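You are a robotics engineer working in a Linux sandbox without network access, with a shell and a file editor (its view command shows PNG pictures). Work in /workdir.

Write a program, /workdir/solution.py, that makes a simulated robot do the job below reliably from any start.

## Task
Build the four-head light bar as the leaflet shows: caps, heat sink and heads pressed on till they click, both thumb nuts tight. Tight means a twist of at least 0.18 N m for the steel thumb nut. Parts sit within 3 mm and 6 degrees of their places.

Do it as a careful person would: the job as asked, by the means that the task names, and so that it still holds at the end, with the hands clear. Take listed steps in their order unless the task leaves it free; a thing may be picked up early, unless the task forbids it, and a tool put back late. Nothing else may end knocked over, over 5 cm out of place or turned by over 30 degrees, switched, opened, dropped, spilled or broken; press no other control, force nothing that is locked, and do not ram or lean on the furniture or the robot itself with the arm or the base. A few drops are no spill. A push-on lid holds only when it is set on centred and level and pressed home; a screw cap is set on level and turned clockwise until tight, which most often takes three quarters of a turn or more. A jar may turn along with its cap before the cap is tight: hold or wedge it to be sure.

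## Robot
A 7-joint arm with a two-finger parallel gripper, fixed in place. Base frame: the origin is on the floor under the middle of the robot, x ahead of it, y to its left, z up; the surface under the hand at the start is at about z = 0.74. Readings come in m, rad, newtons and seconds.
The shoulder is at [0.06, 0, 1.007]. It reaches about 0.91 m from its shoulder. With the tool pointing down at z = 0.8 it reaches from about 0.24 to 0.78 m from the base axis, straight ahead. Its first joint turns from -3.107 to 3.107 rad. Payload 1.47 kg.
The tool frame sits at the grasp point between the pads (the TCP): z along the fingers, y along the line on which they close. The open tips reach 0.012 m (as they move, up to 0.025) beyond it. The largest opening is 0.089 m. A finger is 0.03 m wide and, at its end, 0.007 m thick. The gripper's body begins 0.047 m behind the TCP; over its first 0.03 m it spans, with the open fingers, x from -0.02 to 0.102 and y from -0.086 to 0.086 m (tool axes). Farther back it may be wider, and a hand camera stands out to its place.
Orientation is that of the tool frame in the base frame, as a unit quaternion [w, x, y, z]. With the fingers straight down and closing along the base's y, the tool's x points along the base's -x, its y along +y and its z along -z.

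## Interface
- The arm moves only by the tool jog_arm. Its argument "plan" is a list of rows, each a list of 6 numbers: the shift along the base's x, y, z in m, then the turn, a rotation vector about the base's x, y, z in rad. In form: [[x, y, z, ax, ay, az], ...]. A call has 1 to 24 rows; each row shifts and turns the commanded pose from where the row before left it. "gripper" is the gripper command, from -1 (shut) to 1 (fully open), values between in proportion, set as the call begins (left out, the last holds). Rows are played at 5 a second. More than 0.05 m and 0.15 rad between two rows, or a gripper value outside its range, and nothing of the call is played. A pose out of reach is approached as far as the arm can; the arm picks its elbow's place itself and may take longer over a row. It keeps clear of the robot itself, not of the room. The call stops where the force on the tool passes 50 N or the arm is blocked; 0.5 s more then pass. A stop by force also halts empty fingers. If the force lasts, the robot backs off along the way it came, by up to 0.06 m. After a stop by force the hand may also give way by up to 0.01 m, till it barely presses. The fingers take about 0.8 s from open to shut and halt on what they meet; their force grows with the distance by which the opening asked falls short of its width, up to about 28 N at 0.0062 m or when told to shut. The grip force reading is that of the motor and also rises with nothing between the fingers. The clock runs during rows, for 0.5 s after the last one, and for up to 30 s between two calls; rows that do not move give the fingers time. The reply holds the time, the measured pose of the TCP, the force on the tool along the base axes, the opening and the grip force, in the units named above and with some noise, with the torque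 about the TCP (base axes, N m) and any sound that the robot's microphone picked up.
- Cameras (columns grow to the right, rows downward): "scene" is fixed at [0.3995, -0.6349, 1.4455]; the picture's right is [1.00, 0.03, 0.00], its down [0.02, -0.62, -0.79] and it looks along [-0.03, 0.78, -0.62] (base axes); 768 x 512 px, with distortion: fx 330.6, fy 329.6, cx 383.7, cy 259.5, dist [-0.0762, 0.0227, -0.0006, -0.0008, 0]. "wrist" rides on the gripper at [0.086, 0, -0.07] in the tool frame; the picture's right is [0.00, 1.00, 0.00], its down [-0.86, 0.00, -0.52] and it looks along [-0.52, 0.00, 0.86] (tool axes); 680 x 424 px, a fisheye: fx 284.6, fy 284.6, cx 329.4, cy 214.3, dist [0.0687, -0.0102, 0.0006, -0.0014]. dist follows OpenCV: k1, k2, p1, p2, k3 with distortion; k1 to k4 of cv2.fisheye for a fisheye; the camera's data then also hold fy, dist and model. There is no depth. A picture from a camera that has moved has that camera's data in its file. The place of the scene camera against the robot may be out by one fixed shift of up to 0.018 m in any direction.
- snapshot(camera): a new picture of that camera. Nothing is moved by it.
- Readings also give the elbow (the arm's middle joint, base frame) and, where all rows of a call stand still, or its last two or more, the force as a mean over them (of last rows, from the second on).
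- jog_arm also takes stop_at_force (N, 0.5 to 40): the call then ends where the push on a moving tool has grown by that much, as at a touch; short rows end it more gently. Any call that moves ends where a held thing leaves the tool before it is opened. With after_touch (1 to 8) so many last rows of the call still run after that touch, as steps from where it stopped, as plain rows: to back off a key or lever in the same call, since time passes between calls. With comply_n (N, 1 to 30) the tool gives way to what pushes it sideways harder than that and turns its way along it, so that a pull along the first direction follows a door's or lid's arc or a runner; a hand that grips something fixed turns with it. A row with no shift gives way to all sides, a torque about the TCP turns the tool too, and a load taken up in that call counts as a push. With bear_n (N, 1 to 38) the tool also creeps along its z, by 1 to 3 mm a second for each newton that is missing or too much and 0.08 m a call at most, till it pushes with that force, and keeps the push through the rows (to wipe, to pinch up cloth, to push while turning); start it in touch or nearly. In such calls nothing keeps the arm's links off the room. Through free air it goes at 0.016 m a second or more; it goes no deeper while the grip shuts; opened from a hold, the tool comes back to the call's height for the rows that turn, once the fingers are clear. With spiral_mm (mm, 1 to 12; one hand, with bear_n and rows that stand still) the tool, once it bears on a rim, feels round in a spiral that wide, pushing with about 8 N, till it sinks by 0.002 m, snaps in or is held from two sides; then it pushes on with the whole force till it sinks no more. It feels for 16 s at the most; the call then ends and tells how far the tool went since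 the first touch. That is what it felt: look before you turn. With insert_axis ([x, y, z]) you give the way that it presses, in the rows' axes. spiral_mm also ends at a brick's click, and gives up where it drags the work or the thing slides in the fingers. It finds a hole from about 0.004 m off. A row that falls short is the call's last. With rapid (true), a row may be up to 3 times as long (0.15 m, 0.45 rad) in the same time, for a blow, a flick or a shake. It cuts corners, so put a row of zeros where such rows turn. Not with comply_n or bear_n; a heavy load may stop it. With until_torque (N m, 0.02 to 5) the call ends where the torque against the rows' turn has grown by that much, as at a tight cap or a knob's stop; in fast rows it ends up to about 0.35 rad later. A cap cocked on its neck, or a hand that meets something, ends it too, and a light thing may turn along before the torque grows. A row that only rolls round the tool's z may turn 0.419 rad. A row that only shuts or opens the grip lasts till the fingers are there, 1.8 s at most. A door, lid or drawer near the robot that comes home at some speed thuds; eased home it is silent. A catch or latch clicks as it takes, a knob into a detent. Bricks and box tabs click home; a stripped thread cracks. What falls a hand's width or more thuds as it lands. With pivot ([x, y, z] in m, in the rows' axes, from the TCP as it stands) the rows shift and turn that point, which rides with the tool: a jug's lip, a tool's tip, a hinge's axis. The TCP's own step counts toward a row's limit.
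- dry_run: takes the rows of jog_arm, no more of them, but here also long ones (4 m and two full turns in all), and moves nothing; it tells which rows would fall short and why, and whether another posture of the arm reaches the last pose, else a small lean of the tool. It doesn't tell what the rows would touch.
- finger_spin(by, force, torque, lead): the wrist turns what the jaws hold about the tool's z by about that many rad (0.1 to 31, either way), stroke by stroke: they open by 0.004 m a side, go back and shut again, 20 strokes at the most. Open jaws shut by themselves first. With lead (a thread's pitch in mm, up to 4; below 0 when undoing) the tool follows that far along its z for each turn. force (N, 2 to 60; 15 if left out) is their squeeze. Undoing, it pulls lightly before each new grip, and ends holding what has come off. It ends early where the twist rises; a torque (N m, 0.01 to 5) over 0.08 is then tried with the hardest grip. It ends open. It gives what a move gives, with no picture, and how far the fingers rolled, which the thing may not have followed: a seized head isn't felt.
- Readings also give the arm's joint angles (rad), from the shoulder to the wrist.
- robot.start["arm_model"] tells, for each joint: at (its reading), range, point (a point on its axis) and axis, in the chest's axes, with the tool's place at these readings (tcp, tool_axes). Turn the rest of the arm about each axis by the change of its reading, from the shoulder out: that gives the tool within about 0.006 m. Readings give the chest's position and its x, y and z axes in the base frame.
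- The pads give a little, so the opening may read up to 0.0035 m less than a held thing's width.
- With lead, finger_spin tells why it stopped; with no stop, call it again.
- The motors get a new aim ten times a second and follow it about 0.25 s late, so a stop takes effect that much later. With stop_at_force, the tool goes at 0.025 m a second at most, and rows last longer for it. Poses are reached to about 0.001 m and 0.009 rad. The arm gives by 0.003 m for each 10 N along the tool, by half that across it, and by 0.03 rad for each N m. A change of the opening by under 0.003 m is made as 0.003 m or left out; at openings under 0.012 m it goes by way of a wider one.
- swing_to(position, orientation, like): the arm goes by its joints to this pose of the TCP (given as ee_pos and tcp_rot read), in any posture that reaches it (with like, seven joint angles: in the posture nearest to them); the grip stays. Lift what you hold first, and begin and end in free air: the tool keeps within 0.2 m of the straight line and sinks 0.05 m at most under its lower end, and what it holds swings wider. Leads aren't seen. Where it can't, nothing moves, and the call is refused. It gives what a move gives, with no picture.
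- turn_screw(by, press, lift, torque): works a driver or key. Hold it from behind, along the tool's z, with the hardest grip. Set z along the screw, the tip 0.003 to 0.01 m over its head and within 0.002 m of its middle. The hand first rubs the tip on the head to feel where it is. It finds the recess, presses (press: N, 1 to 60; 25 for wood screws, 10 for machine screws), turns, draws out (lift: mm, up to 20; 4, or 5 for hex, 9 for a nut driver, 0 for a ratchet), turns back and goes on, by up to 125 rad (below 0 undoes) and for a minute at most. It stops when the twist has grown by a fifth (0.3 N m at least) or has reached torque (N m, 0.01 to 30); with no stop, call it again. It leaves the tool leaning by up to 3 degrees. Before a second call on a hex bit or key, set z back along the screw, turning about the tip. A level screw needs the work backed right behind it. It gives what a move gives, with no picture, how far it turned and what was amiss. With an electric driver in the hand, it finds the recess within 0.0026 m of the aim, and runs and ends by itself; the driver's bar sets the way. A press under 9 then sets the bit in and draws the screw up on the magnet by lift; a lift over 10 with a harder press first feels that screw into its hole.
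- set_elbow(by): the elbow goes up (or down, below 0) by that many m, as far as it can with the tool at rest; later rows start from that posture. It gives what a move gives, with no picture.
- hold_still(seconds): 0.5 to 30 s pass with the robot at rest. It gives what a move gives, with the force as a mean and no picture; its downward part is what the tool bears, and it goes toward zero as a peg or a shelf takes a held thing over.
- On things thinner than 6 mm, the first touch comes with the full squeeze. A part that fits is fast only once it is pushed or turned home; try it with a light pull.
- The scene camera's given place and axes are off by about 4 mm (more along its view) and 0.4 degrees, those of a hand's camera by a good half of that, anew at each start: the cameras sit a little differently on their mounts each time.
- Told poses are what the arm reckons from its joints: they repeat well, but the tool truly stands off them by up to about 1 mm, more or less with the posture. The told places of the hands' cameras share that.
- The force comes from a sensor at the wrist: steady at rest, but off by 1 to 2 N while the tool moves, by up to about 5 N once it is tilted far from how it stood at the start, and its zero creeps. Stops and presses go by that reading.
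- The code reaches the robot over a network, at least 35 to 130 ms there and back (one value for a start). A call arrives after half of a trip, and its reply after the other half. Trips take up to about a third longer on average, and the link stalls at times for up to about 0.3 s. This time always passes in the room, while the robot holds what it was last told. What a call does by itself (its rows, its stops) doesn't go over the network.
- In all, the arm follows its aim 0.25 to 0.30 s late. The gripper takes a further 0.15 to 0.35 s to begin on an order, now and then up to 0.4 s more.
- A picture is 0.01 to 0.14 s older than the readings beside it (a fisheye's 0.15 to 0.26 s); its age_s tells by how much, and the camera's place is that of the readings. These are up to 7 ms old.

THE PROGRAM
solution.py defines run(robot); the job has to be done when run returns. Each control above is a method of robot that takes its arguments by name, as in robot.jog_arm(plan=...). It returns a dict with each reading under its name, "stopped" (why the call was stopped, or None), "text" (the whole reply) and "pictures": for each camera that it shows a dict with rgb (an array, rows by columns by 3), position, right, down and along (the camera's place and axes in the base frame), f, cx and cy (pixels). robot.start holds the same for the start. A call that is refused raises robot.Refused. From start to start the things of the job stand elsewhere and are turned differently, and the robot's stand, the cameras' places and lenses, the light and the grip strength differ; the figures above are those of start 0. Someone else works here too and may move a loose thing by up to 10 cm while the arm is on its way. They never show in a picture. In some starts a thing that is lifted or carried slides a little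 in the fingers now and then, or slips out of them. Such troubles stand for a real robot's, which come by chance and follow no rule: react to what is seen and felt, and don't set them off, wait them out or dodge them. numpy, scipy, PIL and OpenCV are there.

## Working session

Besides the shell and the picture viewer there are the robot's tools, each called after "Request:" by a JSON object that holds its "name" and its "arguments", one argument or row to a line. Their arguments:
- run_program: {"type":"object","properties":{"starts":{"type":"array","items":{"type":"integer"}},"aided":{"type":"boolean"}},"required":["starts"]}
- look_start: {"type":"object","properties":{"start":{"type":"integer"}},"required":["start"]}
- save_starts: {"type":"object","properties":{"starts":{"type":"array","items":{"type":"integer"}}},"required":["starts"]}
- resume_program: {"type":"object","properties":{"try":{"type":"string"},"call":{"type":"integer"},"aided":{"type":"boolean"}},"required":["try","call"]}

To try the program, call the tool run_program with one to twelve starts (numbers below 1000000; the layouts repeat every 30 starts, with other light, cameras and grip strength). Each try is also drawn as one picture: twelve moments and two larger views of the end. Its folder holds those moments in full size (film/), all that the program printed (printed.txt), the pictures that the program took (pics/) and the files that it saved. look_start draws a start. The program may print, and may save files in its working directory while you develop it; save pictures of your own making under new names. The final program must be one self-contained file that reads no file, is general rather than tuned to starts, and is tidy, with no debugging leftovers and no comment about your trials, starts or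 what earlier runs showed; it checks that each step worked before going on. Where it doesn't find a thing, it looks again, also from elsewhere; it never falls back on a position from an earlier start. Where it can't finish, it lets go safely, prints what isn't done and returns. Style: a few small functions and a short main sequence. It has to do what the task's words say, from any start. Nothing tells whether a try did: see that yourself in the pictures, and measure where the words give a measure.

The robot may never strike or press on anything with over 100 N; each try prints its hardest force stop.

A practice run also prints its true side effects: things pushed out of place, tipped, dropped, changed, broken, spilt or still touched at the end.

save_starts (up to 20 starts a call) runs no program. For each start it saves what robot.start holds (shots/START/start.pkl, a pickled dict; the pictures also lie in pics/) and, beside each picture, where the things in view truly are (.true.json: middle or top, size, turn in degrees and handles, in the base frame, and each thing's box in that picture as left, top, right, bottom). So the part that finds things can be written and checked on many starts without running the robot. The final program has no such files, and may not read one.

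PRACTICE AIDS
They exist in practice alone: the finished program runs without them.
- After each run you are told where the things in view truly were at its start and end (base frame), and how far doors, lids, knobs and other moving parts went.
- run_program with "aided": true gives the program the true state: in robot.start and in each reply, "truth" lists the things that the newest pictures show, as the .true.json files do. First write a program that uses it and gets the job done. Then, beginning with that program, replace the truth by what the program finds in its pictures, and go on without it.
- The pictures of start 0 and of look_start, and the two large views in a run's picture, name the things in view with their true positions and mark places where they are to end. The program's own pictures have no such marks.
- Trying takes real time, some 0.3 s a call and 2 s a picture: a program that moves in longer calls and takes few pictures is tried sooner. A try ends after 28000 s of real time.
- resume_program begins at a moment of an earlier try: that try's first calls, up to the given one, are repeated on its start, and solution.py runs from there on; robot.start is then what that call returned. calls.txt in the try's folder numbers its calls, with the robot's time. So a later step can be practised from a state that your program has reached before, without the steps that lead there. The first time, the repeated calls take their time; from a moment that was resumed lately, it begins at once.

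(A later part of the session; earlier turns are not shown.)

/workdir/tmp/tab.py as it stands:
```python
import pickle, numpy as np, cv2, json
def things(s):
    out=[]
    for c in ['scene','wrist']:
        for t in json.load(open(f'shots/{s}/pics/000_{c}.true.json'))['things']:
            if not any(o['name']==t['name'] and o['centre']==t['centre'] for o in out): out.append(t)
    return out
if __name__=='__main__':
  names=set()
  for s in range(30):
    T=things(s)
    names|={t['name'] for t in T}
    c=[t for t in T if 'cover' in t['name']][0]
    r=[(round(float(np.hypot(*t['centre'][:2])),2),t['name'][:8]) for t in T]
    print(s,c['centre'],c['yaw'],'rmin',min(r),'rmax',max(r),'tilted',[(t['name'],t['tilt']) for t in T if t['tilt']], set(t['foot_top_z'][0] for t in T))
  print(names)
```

```bash
cd /workdir; cat src/f_plan.py; cat tmp/lib.py; cat tmp/p1.py; cat tmp/d0.py
```

```text
# ---------------------------------------------------------------- planning

MARGINS = {0.008: 0.0, 0.005: 0.4, 0.0025: 1.2}     # room round the hand, and the cost of having no more


@dataclass
class Grasp:
    """A thing, and the tool's pose in the thing's frame."""
    thing: Thing
    grip: Grip
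    tool: np.ndarray
    skew: float = 0.0
    cost: float = 0.0

    @property
    def pose(self):
        """The tool's pose before the fingers close."""
        return self.thing.pose @ upright((0, 0, 0), self.skew) @ self.tool


@dataclass
class Bench:
    """What is known of the bench, and the arm that works at it."""
    arm: Arm
    fitted: list                    # the bar and what is on it
    loose: list = field(default_factory=list)
    held: Grasp = None
    outline: np.ndarray = None
    surveys: int = 0
    failed: list = field(default_factory=list)      # tool poses at which a grasp didn't work

    @property
    def bar(self):
        return self.fitted[0].pose

    @property
    def things(self):
        return self.fitted + self.loose

    @property
    def ceiling(self):
        """A height that is safely over everything but the leaflet."""
        return max(s[:, 2].max() for s in solids_of(t for t in self.things if t.kind is not LEAFLET)) + 0.025

    @property
    def carried(self):
        """The held thing, where it is now."""
        return Thing(self.held.thing.kind, self.arm.tool @ inverse(self.held.tool))

    def relief(self, margin, without=None):
        return Relief(self.bar, solids_of(t for t in self.things if t is not without), margin)

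    def body(self):
        """Points on the hand and on what it holds, in the tool frame."""
        if not self.held:
            return hand_points(MAX_GAP - 0.07, 0.035)
        skins = [skin(solid, 0.008) for solid in self.held.thing.kind.solids]
        return np.vstack([self.held.grip.points, apply(inverse(self.held.tool), np.vstack(skins))])

    def inland(self, point):
        """How far a point is from the bench's edge."""
        return cv2.pointPolygonTest(self.outline, (float(point[0]), float(point[1])), True)


def crowding(reliefs, points):
    """The cost of having the hand's points this near to other things."""
    return next((cost for relief, cost in zip(reliefs, MARGINS.values())
                 if relief.headroom(points) > 0.0008), math.inf)


def reachable(bench, T, relief):
    """Whether the arm gets to T without touching anything, and can lift a thing from there."""
    joints = bench.arm.posture(T)
    return (joints is not None and relief.headroom(bench.arm.forearm(joints)) > 0
            and bench.arm.posture(shifted(T, (bench.ceiling - BENCH_Z) * UP)) is not None)


def awkwardness(bench, grasp, reliefs):
    """A cost that grows with the tool's lean and roll and with what is in its way or its sight."""
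    T = grasp.pose
    tried = any(apart(T[:, 3], other[:, 3]) < 0.02 and norm(T - other) < 0.3 for other in bench.failed)
    if tried or T[2, 2] > -0.5 or abs(T[2, 1]) > 0.05:
        return math.inf
    hidden = reliefs[-1].hides(grasp.thing.middle + 0.01 * UP, apply(T, bench.arm.camera[:3, 3]) + 0.1 * UP)
    return (crowding(reliefs, apply(T, grasp.grip.points)) + hidden + lean_of(T) + lean_of(T) ** 2 + abs(grasp.skew)
            + 0.1 * abs(bench.arm.polar(T)[5]))


def grasps(bench, thing, grips):
    """The ways in which the thing can be taken where it is, the best first."""
    reliefs = [bench.relief(margin, without=thing) for margin in MARGINS]
    options = []
    for rank, grip in enumerate(grips):
        for *way, skew in itertools.product(grip.yaws, grip.leans, grip.shifts, grip.skews):
            options.append(Grasp(thing, grip, grip.pose(*way), skew))
            options[-1].cost = rank + awkwardness(bench, options[-1], reliefs)
        options.sort(key=lambda grasp: grasp.cost)
        while options and options[0].cost < (math.inf if grip is grips[-1] else rank + 1):
            grasp = options.pop(0)
            if reachable(bench, grasp.pose, reliefs[1]):
                yield grasp


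def fitting_grasp(bench, things):
    """The best grasp in which one of these things can be fitted straight away, or None."""
    options = [next(grasps(bench, thing, thing.kind.grips), None) for thing in things if lean_of(thing.pose) < 0.1]
    return min(filter(None, options), key=lambda g: g.cost, default=None)


def free_spots(bench, thing):
    """Places on the bench within easy reach that have room for the thing, the best first."""
    relief = bench.relief(0, without=thing)
    room = cv2.distanceTransform((relief.heights == 0).astype(np.uint8), cv2.DIST_L2, 3) * MM
    radius, spots = radius_of(thing.kind.solids), []
    for x, y in itertools.product(*(np.arange(low, high, 0.025) for low, high in AREA.T)):
        point = apply(bench.bar, (x, y, 0))
        column, row = np.round(((x, y) - relief.LOW) / MM).astype(int)
        spare = min(room[row, column], bench.inland(point) - 0.02) - radius
        if spare > 0.012 and 0.36 < apart(point, bench.arm.shoulder) < 0.66:
            spots.append((abs(apart(point, thing.middle) - 0.2) - 10 * min(spare, 0.06), point))
    return [point for _, point in sorted(spots, key=lambda spot: spot[0])]


def parking(bench, grasp):
    """An upright pose at which the grasped thing can be put down and then taken for fitting, or None."""
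    thing = grasp.thing
    reliefs = [bench.relief(margin, without=thing) for margin in MARGINS]
    final = thing.kind.grips[0]
    fitting = [final.pose(yaw, 0, final.shifts[0]) for yaw in final.yaws[::1 + len(final.yaws) // 8]]
    outward = yaw_of(grasp.tool) + math.pi * (grasp.tool[:2, 2] @ grasp.tool[:2, 0] < -0.1)
    for spot in free_spots(bench, thing)[:150]:
        for roll in (0, 0.5, -0.5, 1, -1, 1.6, -1.6):
            T = upright(spot, bench.arm.polar(pose(spot))[0] + roll - outward)
            ways = [(grasp.grip, [grasp.tool]), (final, fitting)]
            if all(any(crowding(reliefs, apply(T @ tool, grip.points)) < 1 and reachable(bench, T @ tool, reliefs[0])
                       for tool in tools) for grip, tools in ways):
                return T
    return None


def parking_grasp(bench, things):
    """A grasp in which one of these things, or else one that is in their way, can be moved; or None."""
    def distance(other):
        return min(apart(other.middle, thing.middle) for thing in things)

    near = [t for t in bench.loose if t.kind in SMALL_PARTS and t not in things and distance(t) < 0.1]
    for thing in things + sorted(near, key=distance):
        for _ in range(2 if thing.kind is SLEEVE and lean_of(thing.pose) > 1 else 1):
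            for grasp in itertools.islice(grasps(bench, thing, thing.kind.other_grips), 4):
                if parking(bench, grasp) is not None:
                    return grasp
            if lean_of(thing.pose) > 1:
                thing.pose = turned_about(thing.middle, math.pi * UP) @ thing.pose
    return None


def seat_pose(bar, grasp, place, height):
    """The pose of a grasped part over its place, turned so that the camera is behind the bar."""
    kind = grasp.thing.kind
    spare = wrap(TURN / 4 - kind.seat.yaw - yaw_of(grasp.tool))
    turn = round(spare / kind.period) * kind.period if kind.period else spare
    return bar @ upright(MM * np.array([*place, height]), kind.seat.yaw + turn)


import glob, pickle, json, sys, os
for _f in sorted(glob.glob('/workdir/src/[a-y]_*.py')): exec(compile(open(_f).read(),_f,'exec'))
def ld(f,cam='wrist'): return pickle.load(open(f,'rb'))['pictures'][cam]
NOM=np.eye(4); _a=np.array([-0.5172,0,0.8558]); NOM[:3]=np.c_[[0,1,0],np.cross(_a,[0,1,0]),_a,[0.086,0,-0.07]]
def draw(view,edges,T,zoom=3,crop=None,gamma=0.7):
    im=(255*(view.rgb[:,:,::-1]/255.)**gamma).astype(np.uint8)
    im=cv2.resize(im,None,fx=zoom,fy=zoom,interpolation=cv2.INTER_CUBIC)
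    px=view.project(apply(T,edges.points)); m=edges.misses(T)
    for p,s,e in zip(px,edges.strength,m):
        cv2.circle(im,tuple(np.round(((p+0.5)*zoom-0.5)*8).astype(int)),8,(0,255,0) if s>0.3 and abs(e)<1 else (0,0,255),-1,shift=3)
    if crop is not None:
        c=((px.mean(0) if len(px) else np.array([340,212]))*zoom).astype(int); im=cv2.getRectSubPix(im,(crop,crop),(float(c[0]),float(c[1])))
    return im
def grid(ims,n):
    ims=list(ims)
    while len(ims)%n: ims.append(np.zeros_like(ims[0]))
    return np.vstack([np.hstack(ims[i:i+n]) for i in range(0,len(ims),n)])
def load_views(path,mount=np.eye(4)):
    rec=pickle.load(open(path,'rb'))
    return rec,[View(r['pic'],mount,[apply(r['tool'],s) for s in fingers(FINGER_AS_SEEN,r["gap"])+PALM_AS_SEEN]) for r in rec]
def ortho(view,T,z,half=(55,55),ppm=5,gamma=0.7,step=10):
    """T-frame plane at height z(mm); x right, y up"""
    xs=np.arange(-half[0],half[0],1/ppm); ys=np.arange(half[1],-half[1],-1/ppm)
    X,Y=np.meshgrid(xs,ys); P=apply(T,np.stack([X,Y,0*X+z],-1)*MM)
    m=view.project(P).astype(np.float32)
    im=cv2.remap(view.rgb[:,:,::-1].copy(),m,None,cv2.INTER_CUBIC)
    im=(255*(im/255.)**gamma).astype(np.uint8)
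    if step:
      for x in range(-500,501,step):
        for y in range(-500,501,step):
            if abs(x)<half[0] and abs(y)<half[1]:
                cv2.drawMarker(im,(int(round((x+half[0])*ppm)),int(round((half[1]-y)*ppm))),(255,0,255) if x and y else (0,255,255),0,5,1)
    return im
def zoom(view,P,half=60,k=5,gamma=0.7,solids=(),color=(0,255,255)):
    c=np.round(view.project(np.array(P))).astype(int)
    im=cv2.getRectSubPix(view.rgb[:,:,::-1].copy(),(2*half+1,2*half+1),(float(c[0]),float(c[1])))
    im=cv2.resize((255*(im/255.)**gamma).astype(np.uint8),None,fx=k,fy=k,interpolation=cv2.INTER_CUBIC)
    for s in solids:
        px=view.outline(s)[1]; q=(px-c+half+0.5)*k-0.5
        cv2.polylines(im,[np.round(q*8).astype(np.int32)],True,color,1,cv2.LINE_AA,shift=3)
    return im
def load_rec(path):
    rec=pickle.load(open(path,'rb'))
    return rec,[View(r['pic'],r['mount'],[apply(r['tool'],s) for s in fingers(FINGER_AS_SEEN,r["gap"])+PALM_AS_SEEN]) for r in rec]
exec(open('tmp/d0.py').read().split("if __name__")[0])
exec(open('tmp/tab.py').read().split("if __name__")[0])
K={k.name:k for k in (*PARTS,STRIP,LEAFLET)}
class R: pass
def make(s):
    r=R(); r.start=pickle.load(open(f'shots/{s%30}/start.pkl','rb')); arm=Arm(r)
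    if s>=30:
        bar,vs,_=load(s); b=Bench(arm,[Thing(BAR,bar)],[Thing(K[n],T) for n,T in pickle.load(open(f'tmp/found{s}.pkl','rb'))]); b.outline=bench_outline(vs,bar)
    else:
        bar=pickle.load(open('tmp/bars.pkl','rb'))[s]; bar=bar if isinstance(bar,np.ndarray) else bar[0]; bar=upright((*bar[:2,3],0.74),yaw_of(bar))
        b=Bench(arm,[Thing(BAR,bar)],[Thing(STRIP,bar@pose((-.105,-.105,0))),Thing(LEAFLET,bar@pose((0,0.27,0)))])
        for t in things(s):
            k=[k for k in PARTS if k.name.split()[-1]==t['name'].split()[-1]][0]
            T=upright((*t['centre'][:2],max(0.74,t['foot_top_z'][0])),math.radians(t['yaw']))
            b.loose.append(Thing(k,T@k.rests[1].pose if t['tilt']>45 else T))
        b.outline=apply(bar,box(1300,690,0,0,y=110))[[0,1,3,2],:2].astype(np.float32)
    return b
for s in eval(sys.argv[1]):
    b=make(s); t0=time.time(); out=[]
    for kind in PARTS:
        for place in kind.seat.places:
            mine=[t for t in b.loose if t.kind is kind]
            if not mine: continue
            for _ in range(6):
                mine=[t for t in b.loose if t.kind is kind]
                g=fitting_grasp(b,mine)
                if g: break
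                p=parking_grasp(b,mine)
                if not p: break
                T=parking(b,p); b.loose.remove(p.thing); b.loose.append(Thing(p.thing.kind,T))
                out.append(f"{p.thing.kind.name}>w{p.grip.width:.0f}{'s%.1f'%p.skew if p.skew else ''} r{apart(p.thing.middle,b.arm.shoulder):.2f} l{lean_of(p.pose):.2f} c{p.cost:.1f}")
            if not g: out.append(f"FAIL {kind.name} {[(apply(inverse(b.bar),t.middle)*1e3).round().tolist() for t in mine]}"); b.loose.remove(mine[0]); continue
            if g.cost>0.9 or lean_of(g.pose)>0.01: out.append(f"{kind.name} c{g.cost:.1f} l{lean_of(g.pose):.1f}")
            b.loose.remove(g.thing); T=seat_pose(b.bar,g,place,kind.seat.home); b.fitted.append(Thing(kind,T))
            if b.arm.posture(shifted(T@g.tool,UP*(b.ceiling-T[2,3]))) is None: out.append(f'UNREACH {kind.name}')
    print(s,round(time.time()-t0,1),'; '.join(out))
exec(open('tmp/lib.py').read())
import time
STARTS=[30,32,35,37,38,41,42,45,47,54,58,59]
def load(s):
    f=f'tmp/sv{s}.pkl'
    rec,vs=load_rec(f'runs/015_start{s}/rec.pkl')
    if os.path.exists(f): bar,mount=pickle.load(open(f,'rb'))
    else:
        bars=pickle.load(open('tmp/bars.pkl','rb'))
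        b=bars[s%30]
        bar=b if isinstance(b,np.ndarray) and b.shape==(4,4) else b[0]
        bar,mount=calibrate(vs[:3],bar,np.eye(4))
        bar,mount=calibrate(vs,bar,mount)
        pickle.dump((bar,mount),open(f,'wb'))
    for v in vs: v.remount(mount)
    truth=[]
    for r in rec:
        for t in r['truth'] or []:
            if not any(o['name']==t['name'] and norm(np.subtract(o['centre'],t['centre']))<0.004 for o in truth): truth.append(t)
    return bar,vs,truth
if __name__=='__main__':
  for s in STARTS:
    t=time.time(); bar,vs,truth=load(s)
    v=vs[4]; rgb=v.rgb[v.free].astype(float)
    g=rgb[(rgb[:,1]>rgb[:,0]*1.2)&(rgb[:,1]>rgb[:,2]*1.05)]
    print(s,bar[:3,3].round(4),round(yaw_of(bar),4),len(truth),np.median(g,0),g.std(0).round(1),round(time.time()-t,1))
```

```bash
cd /workdir; cat tmp/m_phys.py; cat tmp/m_survey.py; ls runs; ls runs/015_start30; cat runs/015_start30/calls.txt | head -20
```

```text
import pickle, time
class Lab:
    def __init__(s,robot):
        s.robot=robot; s.arm=Arm(robot); s.rec=[]; s.t0=time.time()
    def say(s,*a): print(f"[{s.arm.reply['time_s']:.0f}/{time.time()-s.t0:.0f}]",*a,flush=True)
    def shot(s,tag,held=()):
        arm=s.arm; arm.jog([STILL])
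        r=s.robot.snapshot(camera='wrist'); p=r['pictures']['wrist']; s.truth=r.get('truth')
        s.rec.append(dict(tag=tag,pic=p,tool=arm.tool,gap=arm.gap,joints=arm.joints,truth=r.get('truth'),mount=arm.mount))
        pickle.dump(s.rec,open('rec.pkl','wb'))
        return View(p,arm.mount,[apply(arm.tool,x) for x in [*hand_solids(arm.gap),*held]])
    def aim(s,target,yaw,pitch,dist):
        T=tool((0,0,0),yaw,pitch); C=T@s.arm.camera
        return shifted(T,np.array(target)-dist*C[:3,2]-C[:3,3])
    def go(s,T,safe=0.93):
        arm=s.arm
        if arm.tcp[2]<safe-0.003: arm.line_to(shifted(arm.tool,UP*(safe-arm.tcp[2])),0.04)
        arm.swing_to(shifted(T,UP*max(0,safe-T[2,3])))
        if T[2,3]<safe-0.003: arm.line_to(T,0.03)
    def calib(s):
        arm=s.arm
        bar,share=spot_bar(View(s.robot.start['pictures']['wrist'],np.eye(4),[apply(arm.tool,x) for x in hand_solids(arm.gap)]))
        y=yaw_of(bar)+math.pi/2; vs=[]
        for x,yaw,pitch in [(0,-1.57,0),(-0.1,0,0),(0.1,0,0.5),(0,1.57,0)]:
            s.go(s.aim(apply(bar,(x,0,0.06)),y+yaw,pitch,0.22),0.91); vs.append(s.shot('bar'))
        s.bar,arm.mount=calibrate(vs,bar,np.eye(4))
        s.say('bar',s.bar.tolist(),'mount',arm.mount.tolist())
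    def rel(s):
        T=inverse(s.bar)@s.arm.tool
        return (T[:3,3]*1e3).round(1)
    def report(s,tag):
        r=s.arm.reply
        s.say(tag,'rel',s.rel().tolist(),'F',np.round(s.arm.force,1),'gap',r['finger_gap'],(r['stopped'] or '').split(';')[0].replace('the force on the tool changed by as much as was asked','touch'),{k:v for k,v in r.items() if k not in KNOWN and not k.startswith(('joints allow','stopped in'))})
    def pick(s,kind,xy,yaw,close_yaw,width,tip,shift=0,extra=0.016):
        arm=s.arm
        P=upright((*xy,s.bar[2,3]),yaw)
        G=tool((0,0,tip*MM+tip_depth(width*MM)),close_yaw,0)@pose((shift*MM,0,0))
        s.go(shifted(P@G,UP*0.075)); arm.set_gap(width*MM+extra)
        v=s.shot('hover')
        P2,share=fit([v],kind.look,P,[.003,.003,0,0,0,0.03 if kind.period else 0],(6,4,2,2))
        s.say(kind.name,'fit',((P2-P)[:3,3]*1e3).round(2),round(yaw_of(P2)-yaw_of(P),3),round(share,2))
        arm.line_to(shifted(P2@G,UP*0.04),0.02)
        arm.line_to(P2@G,0.01,stop_at_force=6); s.report('down')
        arm.set_gap(0); s.report('closed')
        held=inverse(arm.tool)@P2
        arm.line_to(shifted(arm.tool,UP*0.1),0.03); 
        return held
    def inhand(s,kind,held,v):
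        arm=s.arm; T=arm.tool@held
        T2,share=fit([v],kind.look,T,[.002,.002,0.0003,0,0,0.03 if kind.period else 0],(5,3,2,2))
        T3,share3=fit([v],kind.look,T2,[.002,.002,0.002,0.03,0.03,0.03 if kind.period else 0],(2,2))
        s.say('in hand',(arm.tool[:3,:3].T@(T2-T)[:3,3]*1e3).round(2),round(yaw_of(T2)-yaw_of(T),4),round(share,2),'free',(arm.tool[:3,:3].T@(T3-T)[:3,3]*1e3).round(2),turn_between(T,T3).round(3),round(share3,2))
        return inverse(arm.tool)@T2
    def over(s,kind,held,xyz,yaw,top,err=(0,0),hide=(),use=True):
        """bring the part's foot 3 mm over top"""
        arm=s.arm
        def goal(z): return s.bar@upright(np.array([xyz[0]+err[0],xyz[1]+err[1],z])*MM,yaw)@inverse(held)
        s.go(goal(top+14),s.bar[2,3]+0.125+norm(held[:3,3]))
        v=s.shot('over'); h2=s.inhand(kind,held,v); held=h2 if use else held
        b2,share=fit([v],BAR_LOOK,s.bar,[.001,.001,0,0,0,0.002],(3,2),[apply(arm.tool@held,x) for x in kind.solids]+list(hide))
        s.say('bar refit',((inverse(s.bar)@b2)[:3,3]*1e3).round(2),round(share,2))
        for _ in range(3):
            arm.line_to(goal(top+3),0.01)
            miss=(inverse(s.bar)@arm.tool@held)[:3,3]*1e3-(xyz[0]+err[0],xyz[1]+err[1],top+3)
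            s.say('miss',miss.round(2),turn_between(arm.tool,goal(top+3)).round(4))
            if norm(miss[:2])<0.4: break
        return held
    def foot(s,held): return ((inverse(s.bar)@s.arm.tool@held)[:3,3]*1e3).round(1)
    def down(s,held,mm,force,**kw):
        s.arm.jog([[0,0,-mm*MM/6,0,0,0]]*6,stop_at_force=force,**kw); s.report(f'down {mm} {force}'); s.say('   foot',s.foot(held))
    def release(s,width,extra=0.008):
        arm=s.arm; arm.set_gap(width*MM+extra); s.report('open'); arm.line_to(shifted(arm.tool,UP*0.06),0.02); s.shot('after')
        s.say([(t['name'],(apply(inverse(s.bar),t['centre'])*1e3).round(1).tolist(),t['tilt']) for t in s.truth if t['centre'][2]>0.78 and t['name'].split()[-1] not in ('sleeve','motor','cap')])
KNOWN={'stopped','text','time_s','ee_pos','tcp_rot','force','moment','finger_gap','grasp_force','joint angles','elbow','chest position','chest axes','pictures','truth','mean force'}
np.set_printoptions(suppress=True)
def tool(xyz,yaw,pitch):
    return upright(xyz,yaw+math.pi)@FINGERS_DOWN@pose(turn=(0,pitch,0))
def resume(robot,f):
    st=pickle.load(open(f,'rb')); now=robot.start
    robot.start=st['start']; L=Lab(robot); L.bar=st['bar']; L.arm.mount=st['mount']; L.arm.jog([STILL]); return L
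import pickle, time
def run(robot):
    arm=Arm(robot); t0=time.time()
    rec=[]
    def shot():
        arm.jog([STILL])
        r=robot.snapshot(camera='wrist'); p=r['pictures']['wrist']
        rec.append(dict(pic=p,tool=arm.tool,gap=arm.gap,joints=arm.joints,truth=r.get('truth')))
        c=inverse(arm.tool)@View(p).told
        print(len(rec),round(time.time()-t0,1),arm.reply['time_s'],arm.polar(arm.tool).round(2),arm.joints,(c[:3,3]*1e3).round(1),p['age_s'])
    arm.swing_to(arm.from_polar(0,0.5,1.2,0,-0.5,0)); shot()
    B=np.radians(np.arange(-50,91,20))
    for b in B: arm.arc_to(arm.from_polar(b,0.70,1.02,0,-0.5,0)); shot()
    for b in np.radians(np.arange(90,-61,-30)): arm.arc_to(arm.from_polar(b,0.38,1.0,0,-0.4,0)); shot()
    pickle.dump(rec,open('rec.pkl','wb'))
002_start1
004_start0
005_start0
006_start0
007_start2
007_start7
008_start21
009_start16
010_start16
011_start16
012_start16
013_start16
014_start16
015_start30
015_start32
015_start35
015_start37
015_start38
015_start41
015_start42
015_start45
015_start47
015_start54
015_start58
015_start59
calls.txt
film
film.png
pics
printed.txt
rec.pkl
solution.py
1 7.2 s swing_to
2 8.0 s jog_arm
3 8.1 s snapshot
4 12.3 s swing_to
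5 13.2 s jog_arm
6 13.2 s snapshot
7 15.8 s swing_to
8 16.7 s jog_arm
9 16.7 s snapshot
10 18.8 s swing_to
11 19.6 s jog_arm
12 19.6 s snapshot
13 22.1 s swing_to
14 23.8 s jog_arm
15 23.8 s snapshot
16 26.3 s swing_to
17 27.9 s jog_arm
18 28.0 s snapshot
19 30.2 s swing_to
20 31.8 s jog_arm
```

View /workdir/start0/pics/000_scene.png

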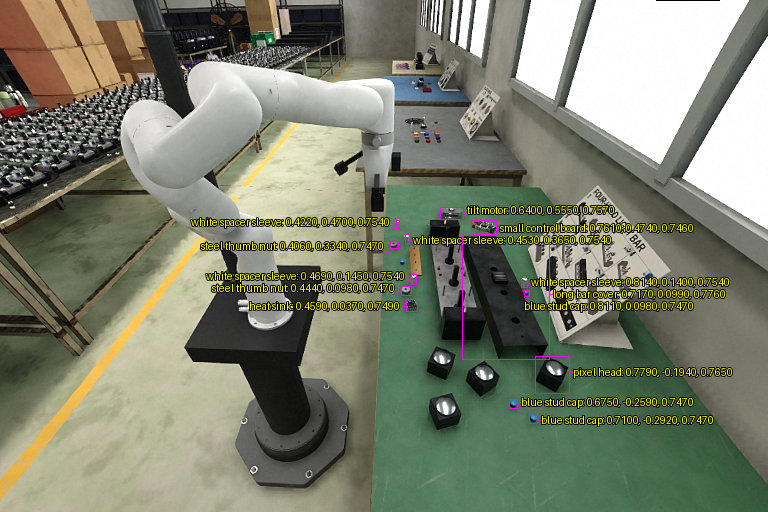

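View /workdir/start0/pics/000_wrist.png

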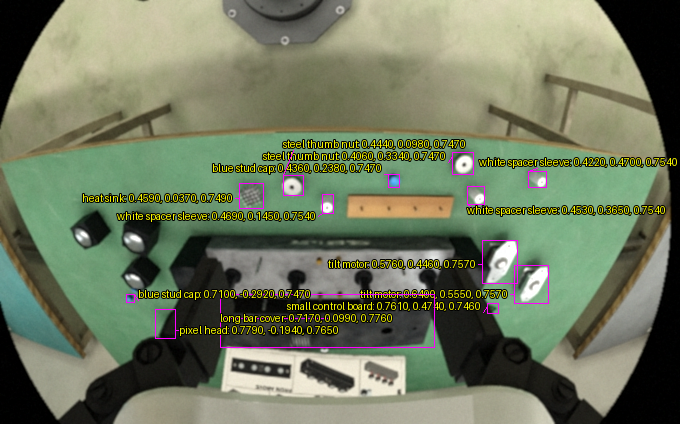

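```bash
cd /workdir; for r in 008_start21 009_start16 010_start16; do echo == $r; cut -c1-330 runs/$r/printed.txt | head -70; done
```

```text
== 008_start21
0 over 5.2 4.9 [ 0.   0.5  1.2  0.  -0.5  0. ] [ 0.019 -0.269 -0.017  1.841 -0.003  1.072  0.   ]
1 bar 11.1 10.1 [-0.08  0.39  0.92  0.04 -0.5   0.08] [ 5.000e-03 -4.610e-01 -1.050e-01  2.843e+00  2.000e-03  2.570e-01
 -1.060e-01]
2 bar 17.7 14.8 [-0.6   0.48  0.92  0.28 -0.41  0.6 ] [ 0.246 -0.185 -0.911  2.477  0.412  0.415 -1.03 ]
3 bar 24.1 19.4 [-0.51  0.52  0.92  0.   -0.    0.51] [ 0.234  0.286 -0.806  1.929  0.243  1.025 -0.681]
4 bar 30.9 24.1 [-0.11  0.46  0.92 -0.    0.01  0.11] [ 0.541  0.019 -0.654  2.169  0.012  0.965 -0.122]
5 bar 37.9 30.4 [-0.28  0.44  0.92 -0.    0.    1.85] [ 0.431 -0.049 -0.705  2.232 -0.04   0.948 -1.82 ]
6 bar 46.3 40.2 [-0.4   0.46  0.92  0.   -0.01 -1.17] [ 0.279  0.03  -0.686  2.161  0.026  0.953  1.148]
7 bar 57.2 50.1 [-0.41  0.46  0.92  0.46  0.19  1.97] [-0.178  0.253 -0.466  1.909  0.518  1.36  -2.417]
8 bar 71.8 60.4 [-0.27  0.44  0.92 -0.48 -0.13 -1.29] [ 0.197 -0.044 -0.258  2.297 -0.637  0.965  1.894]
9 bar 85.0 71.6 [-0.11  0.42  0.92  0.15  0.14  2.31] [ 0.202  0.01  -0.384  2.145  0.157  1.14  -2.461]
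10 bar 98.6 84.5 [-0.54  0.49  0.92 -0.18  0.09 -2.06] [ 0.291  0.269 -0.827  1.934  0.024  1.115  2.061]
11 board 108.5 94.3 [ 0.69  0.49  0.82 -0.15 -0.52 -0.29] [ 0.946  0.201 -0.375  2.416 -1.314  0.026  1.504]
12 board 115.6 99.5 [ 0.66  0.54  0.83  0.   -0.   -0.27] [ 0.764  0.393 -0.11   1.946  0.059  0.805  0.225]
13 board 123.5 106.4 [ 0.65  0.53  0.83 -0.    0.   -1.81] [ 0.956  0.382 -0.323  1.983  0.159  0.803  1.705]
14 board 130.1 111.1 [ 0.6   0.52  0.82  0.34 -0.07 -1.77] [ 0.717  0.37  -0.246  2.035  0.616  0.817  1.211]
15 board 139.3 121.3 [ 0.68  0.53  0.83 -0.01  0.    1.29] [ 0.635  0.377  0.049  1.967 -0.033  0.801 -1.271]
16 board 145.6 126.0 [ 0.73  0.54  0.82 -0.32  0.12  1.24] [ 0.859  0.513 -0.016  1.773 -0.347  1.038 -0.923]
17 motor 154.2 132.2 [ 0.34  0.45  0.84  0.33 -0.43  0.66] [ 5.320e-01  2.000e-03 -2.300e-01  2.550e+00  1.148e+00  3.700e-01
 -1.742e+00]
18 motor 160.7 136.9 [0.38 0.47 0.82 0.   0.   0.61] [ 0.466  0.215 -0.091  2.229  0.037  0.703 -0.644]
19 motor 167.9 143.7 [ 0.4   0.47  0.82 -0.    0.   -0.98] [ 0.616  0.225 -0.216  2.22   0.066  0.707  0.932]
20 motor 172.8 148.3 [ 0.37  0.48  0.82  0.28  0.21 -0.94] [ 0.443  0.415 -0.204  1.925  0.379  1.091  0.597]
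21 motor 181.2 158.5 [ 0.37  0.48  0.82  0.   -0.    2.2 ] [ 0.335  0.237  0.038  2.194 -0.01   0.707 -2.19 ]
22 motor 185.8 163.1 [ 0.41  0.47  0.82 -0.3  -0.19  2.16] [ 0.438  0.155  0.049  2.365 -0.651  0.543 -1.532]
23 nut 193.0 172.5 [ 0.42  0.35  0.82 -0.22 -0.49 -0.41] [-0.429 -0.394  0.897  3.007 -0.518 -0.112  1.03 ]
24 nut 197.8 177.4 [ 0.37  0.39  0.83  0.    0.   -0.37] [ 4.010e-01 -2.600e-02 -3.300e-02  2.506e+00  2.000e-03  6.650e-01
  3.720e-01]
25 nut 203.9 184.2 [ 0.36  0.38  0.83 -0.    0.   -1.93] [ 0.253 -0.054  0.106  2.539  0.007  0.658  1.93 ]
26 nut 208.8 188.8 [ 0.29  0.37  0.82  0.34 -0.09 -1.86] [ 0.351 -0.068 -0.195  2.608  0.585  0.634  1.248]
27 nut 217.2 199.2 [ 0.4   0.39  0.83 -0.    0.    1.17] [ 0.593 -0.042 -0.195  2.524 -0.023  0.658 -1.154]
28 nut 224.4 203.9 [ 0.46  0.4   0.82 -0.31  0.16  1.11] [ 0.646  0.141 -0.051  2.307 -0.354  0.927 -0.731]
no posture
29 sleeve 234.4 210.7 [ 0.23  0.31  0.84  0.    0.   -0.22] [ 0.445 -0.321 -0.236  2.768 -0.112  0.689  0.304]
30 sleeve 242.6 217.5 [ 0.21  0.3   0.84 -0.    0.   -1.78] [ 0.15  -0.344  0.065  2.794  0.033  0.696  1.759]
31 sleeve 249.9 222.1 [ 0.11  0.3   0.83  0.34 -0.04 -1.68] [ 0.248 -0.321 -0.339  2.808  0.38   0.702  1.196]
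32 sleeve 258.9 232.2 [ 0.26  0.31  0.84 -0.    0.    1.32] [ 0.787 -0.391 -0.569  2.78  -0.319  0.723 -1.079]
33 sleeve 265.6 238.4 [ 0.35  0.32  0.83 -0.33  0.12  1.22] [ 0.841 -0.15  -0.319  2.618 -0.454  0.902 -0.712]
no posture
34 cap 273.9 245.3 [ 0.01  0.25  0.83 -0.    0.   -0.01] [ 0.367 -0.583 -0.429  2.958 -0.344  0.754  0.258]
35 cap 280.7 252.1 [-0.02  0.24  0.83 -0.    0.   -1.56] [ 0.014 -0.586 -0.04   2.993 -0.033  0.735  1.578]
36 cap 286.6 256.7 [-0.13  0.25  0.82  0.35  0.05 -1.44] [ 0.072 -0.463 -0.49   2.913  0.166  0.78   1.089]
37 cap 298.0 266.9 [0.04 0.25 0.83 0.   0.   1.53] [ 0.71  -0.752 -0.801  2.951 -0.681  0.892 -1.038]
38 cap 305.0 271.5 [ 0.16  0.25  0.82 -0.35  0.06  1.41] [ 0.833 -0.435 -0.471  2.871 -0.654  0.935 -0.688]
39 sink 317.3 281.2 [-0.84  0.46  0.82  0.01 -0.54  0.02] [ 0.855 -0.522 -1.864  2.494 -1.778  0.319  1.339]
40 sink 323.2 286.0 [-0.82  0.5   0.83  0.03 -0.01  0.02] [ 1.182 -0.714 -1.887  2.063 -0.806  0.979  0.527]
41 sink 329.6 292.9 [-0.84  0.5   0.83 -0.   -0.   -1.54] [ 1.365 -0.497 -2.149  2.096 -0.565  0.841  1.939]
42 sink 335.6 299.1 [-0.89  0.5   0.82  0.35  0.03 -1.5 ] [ 1.124 -0.667 -2.058  2.061 -0.325  0.834  1.609]
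43 sink 345.1 309.5 [-0.83  0.49  0.83  0.    0.    1.58] [ 1.112 -0.993 -1.717  2.039 -1.086  1.208 -0.878]
44 sink 351.0 314.1 [-0.78  0.5   0.84 -0.35 -0.04  1.51] [ 1.389 -0.824 -1.817  2.004 -1.206  1.337 -0.635]
45 head 357.5 321.3 [-0.78  0.38  0.83 -0.04 -0.54 -0.09] [ 0.405 -0.782 -1.412  2.791 -1.806  0.623  1.351]
46 head 364.0 326.1 [-0.79  0.41  0.84 -0.01 -0.01 -0.08] [ 0.843 -0.726 -1.56   2.358 -0.906  1.018  0.74 ]
47 head 370.8 332.9 [-0.79  0.42  0.84 -0.    0.   -1.65] [ 0.88  -0.316 -1.662  2.391 -0.461  0.775  1.995]
48 head 377.1 337.5 [-0.84  0.42  0.84  0.35 -0.01 -1.6 ] [ 0.688 -0.632 -1.669  2.389 -0.403  0.768  1.761]
49 head 387.2 348.0 [-0.8   0.42  0.84 -0.   -0.    1.5 ] [ 0.869 -1.091 -1.487  2.316 -1.157  1.309 -0.695]
50 head 393.1 352.7 [-0.74  0.42  0.84 -0.34  0.05  1.44] [ 1.19  -0.864 -1.593  2.238 -1.166  1.447 -0.497]
51 cover 399.2 359.1 [ 0.04  0.57  0.9  -0.01 -0.51 -0.04] [ 1.874 -0.785 -1.716  2.14  -1.365  0.719  0.932]
52 cover 405.4 363.5 [-0.22  0.58  0.9   0.11 -0.49  0.23] [ 1.62  -0.904 -1.716  2.075 -1.295  0.714  0.552]
53 cover 411.2 367.9 [-0.46  0.63  0.9   0.22 -0.45  0.46] [ 1.532 -1.061 -1.752  1.843 -1.192  0.789  0.159]
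54 cover 416.7 372.3 [-0.21  0.62  0.9   0.02 -0.1   0.21] [ 2.08  -0.97  -1.848  1.508 -0.967  1.285  0.3  ]
55 cover 423.5 378.7 [-0.18  0.61  0.9  -0.    0.    1.76] [ 2.129 -1.101 -1.716  1.426 -1.084  1.511 -1.21 ]
56 cover 432.1 388.7 [-0.52  0.7   0.9   0.01 -0.   -1.05] [ 2.255 -1.133 -2.122  0.768 -0.876  1.543  1.318]
57 cover 444.3 398.6 [ 0.15  0.61  0.9  -0.    0.    1.42] [ 2.445 -1.103 -1.703  1.443 -1.091  1.513 -0.867]
== 009_start16
== 010_start16
Traceback (most recent call last):
  File "solution.py", line 593, in run
    L=Lab(robot); arm=L.arm; L.calib()
                             ~~~~~~~^^
  File "solution.py", line 537, in calib
    bar,share=spot_bar(View(s.robot.start['pictures']['wrist'],np.eye(4),[apply(arm.tool,x) for x in hand_solids(arm.gap)]))
              ~~~~~~~~^^^^^^^^^^^^^^^^^^^^^^^^^^^^^^^^^^^^^^^^^^^^^^^^^^^^^^^^^^^^^^^^^^^^^^^^^^^^^^^^^^^^^^^^^^^^^^^^^^^^^^
  File "solution.py", line 508, in spot_bar
    [box(380, 100, 0, 0)], FOOT_SOLIDS + BLOCK_SOLIDS, [box(500, 130, 0, 0)]))
                           ^^^^^^^^^^^
NameError: name 'FOOT_SOLIDS' is not defined. Did you mean: 'WRIST_SOLIDS'?cut: runs/009_start16/printed.txt: No such file or directory
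```

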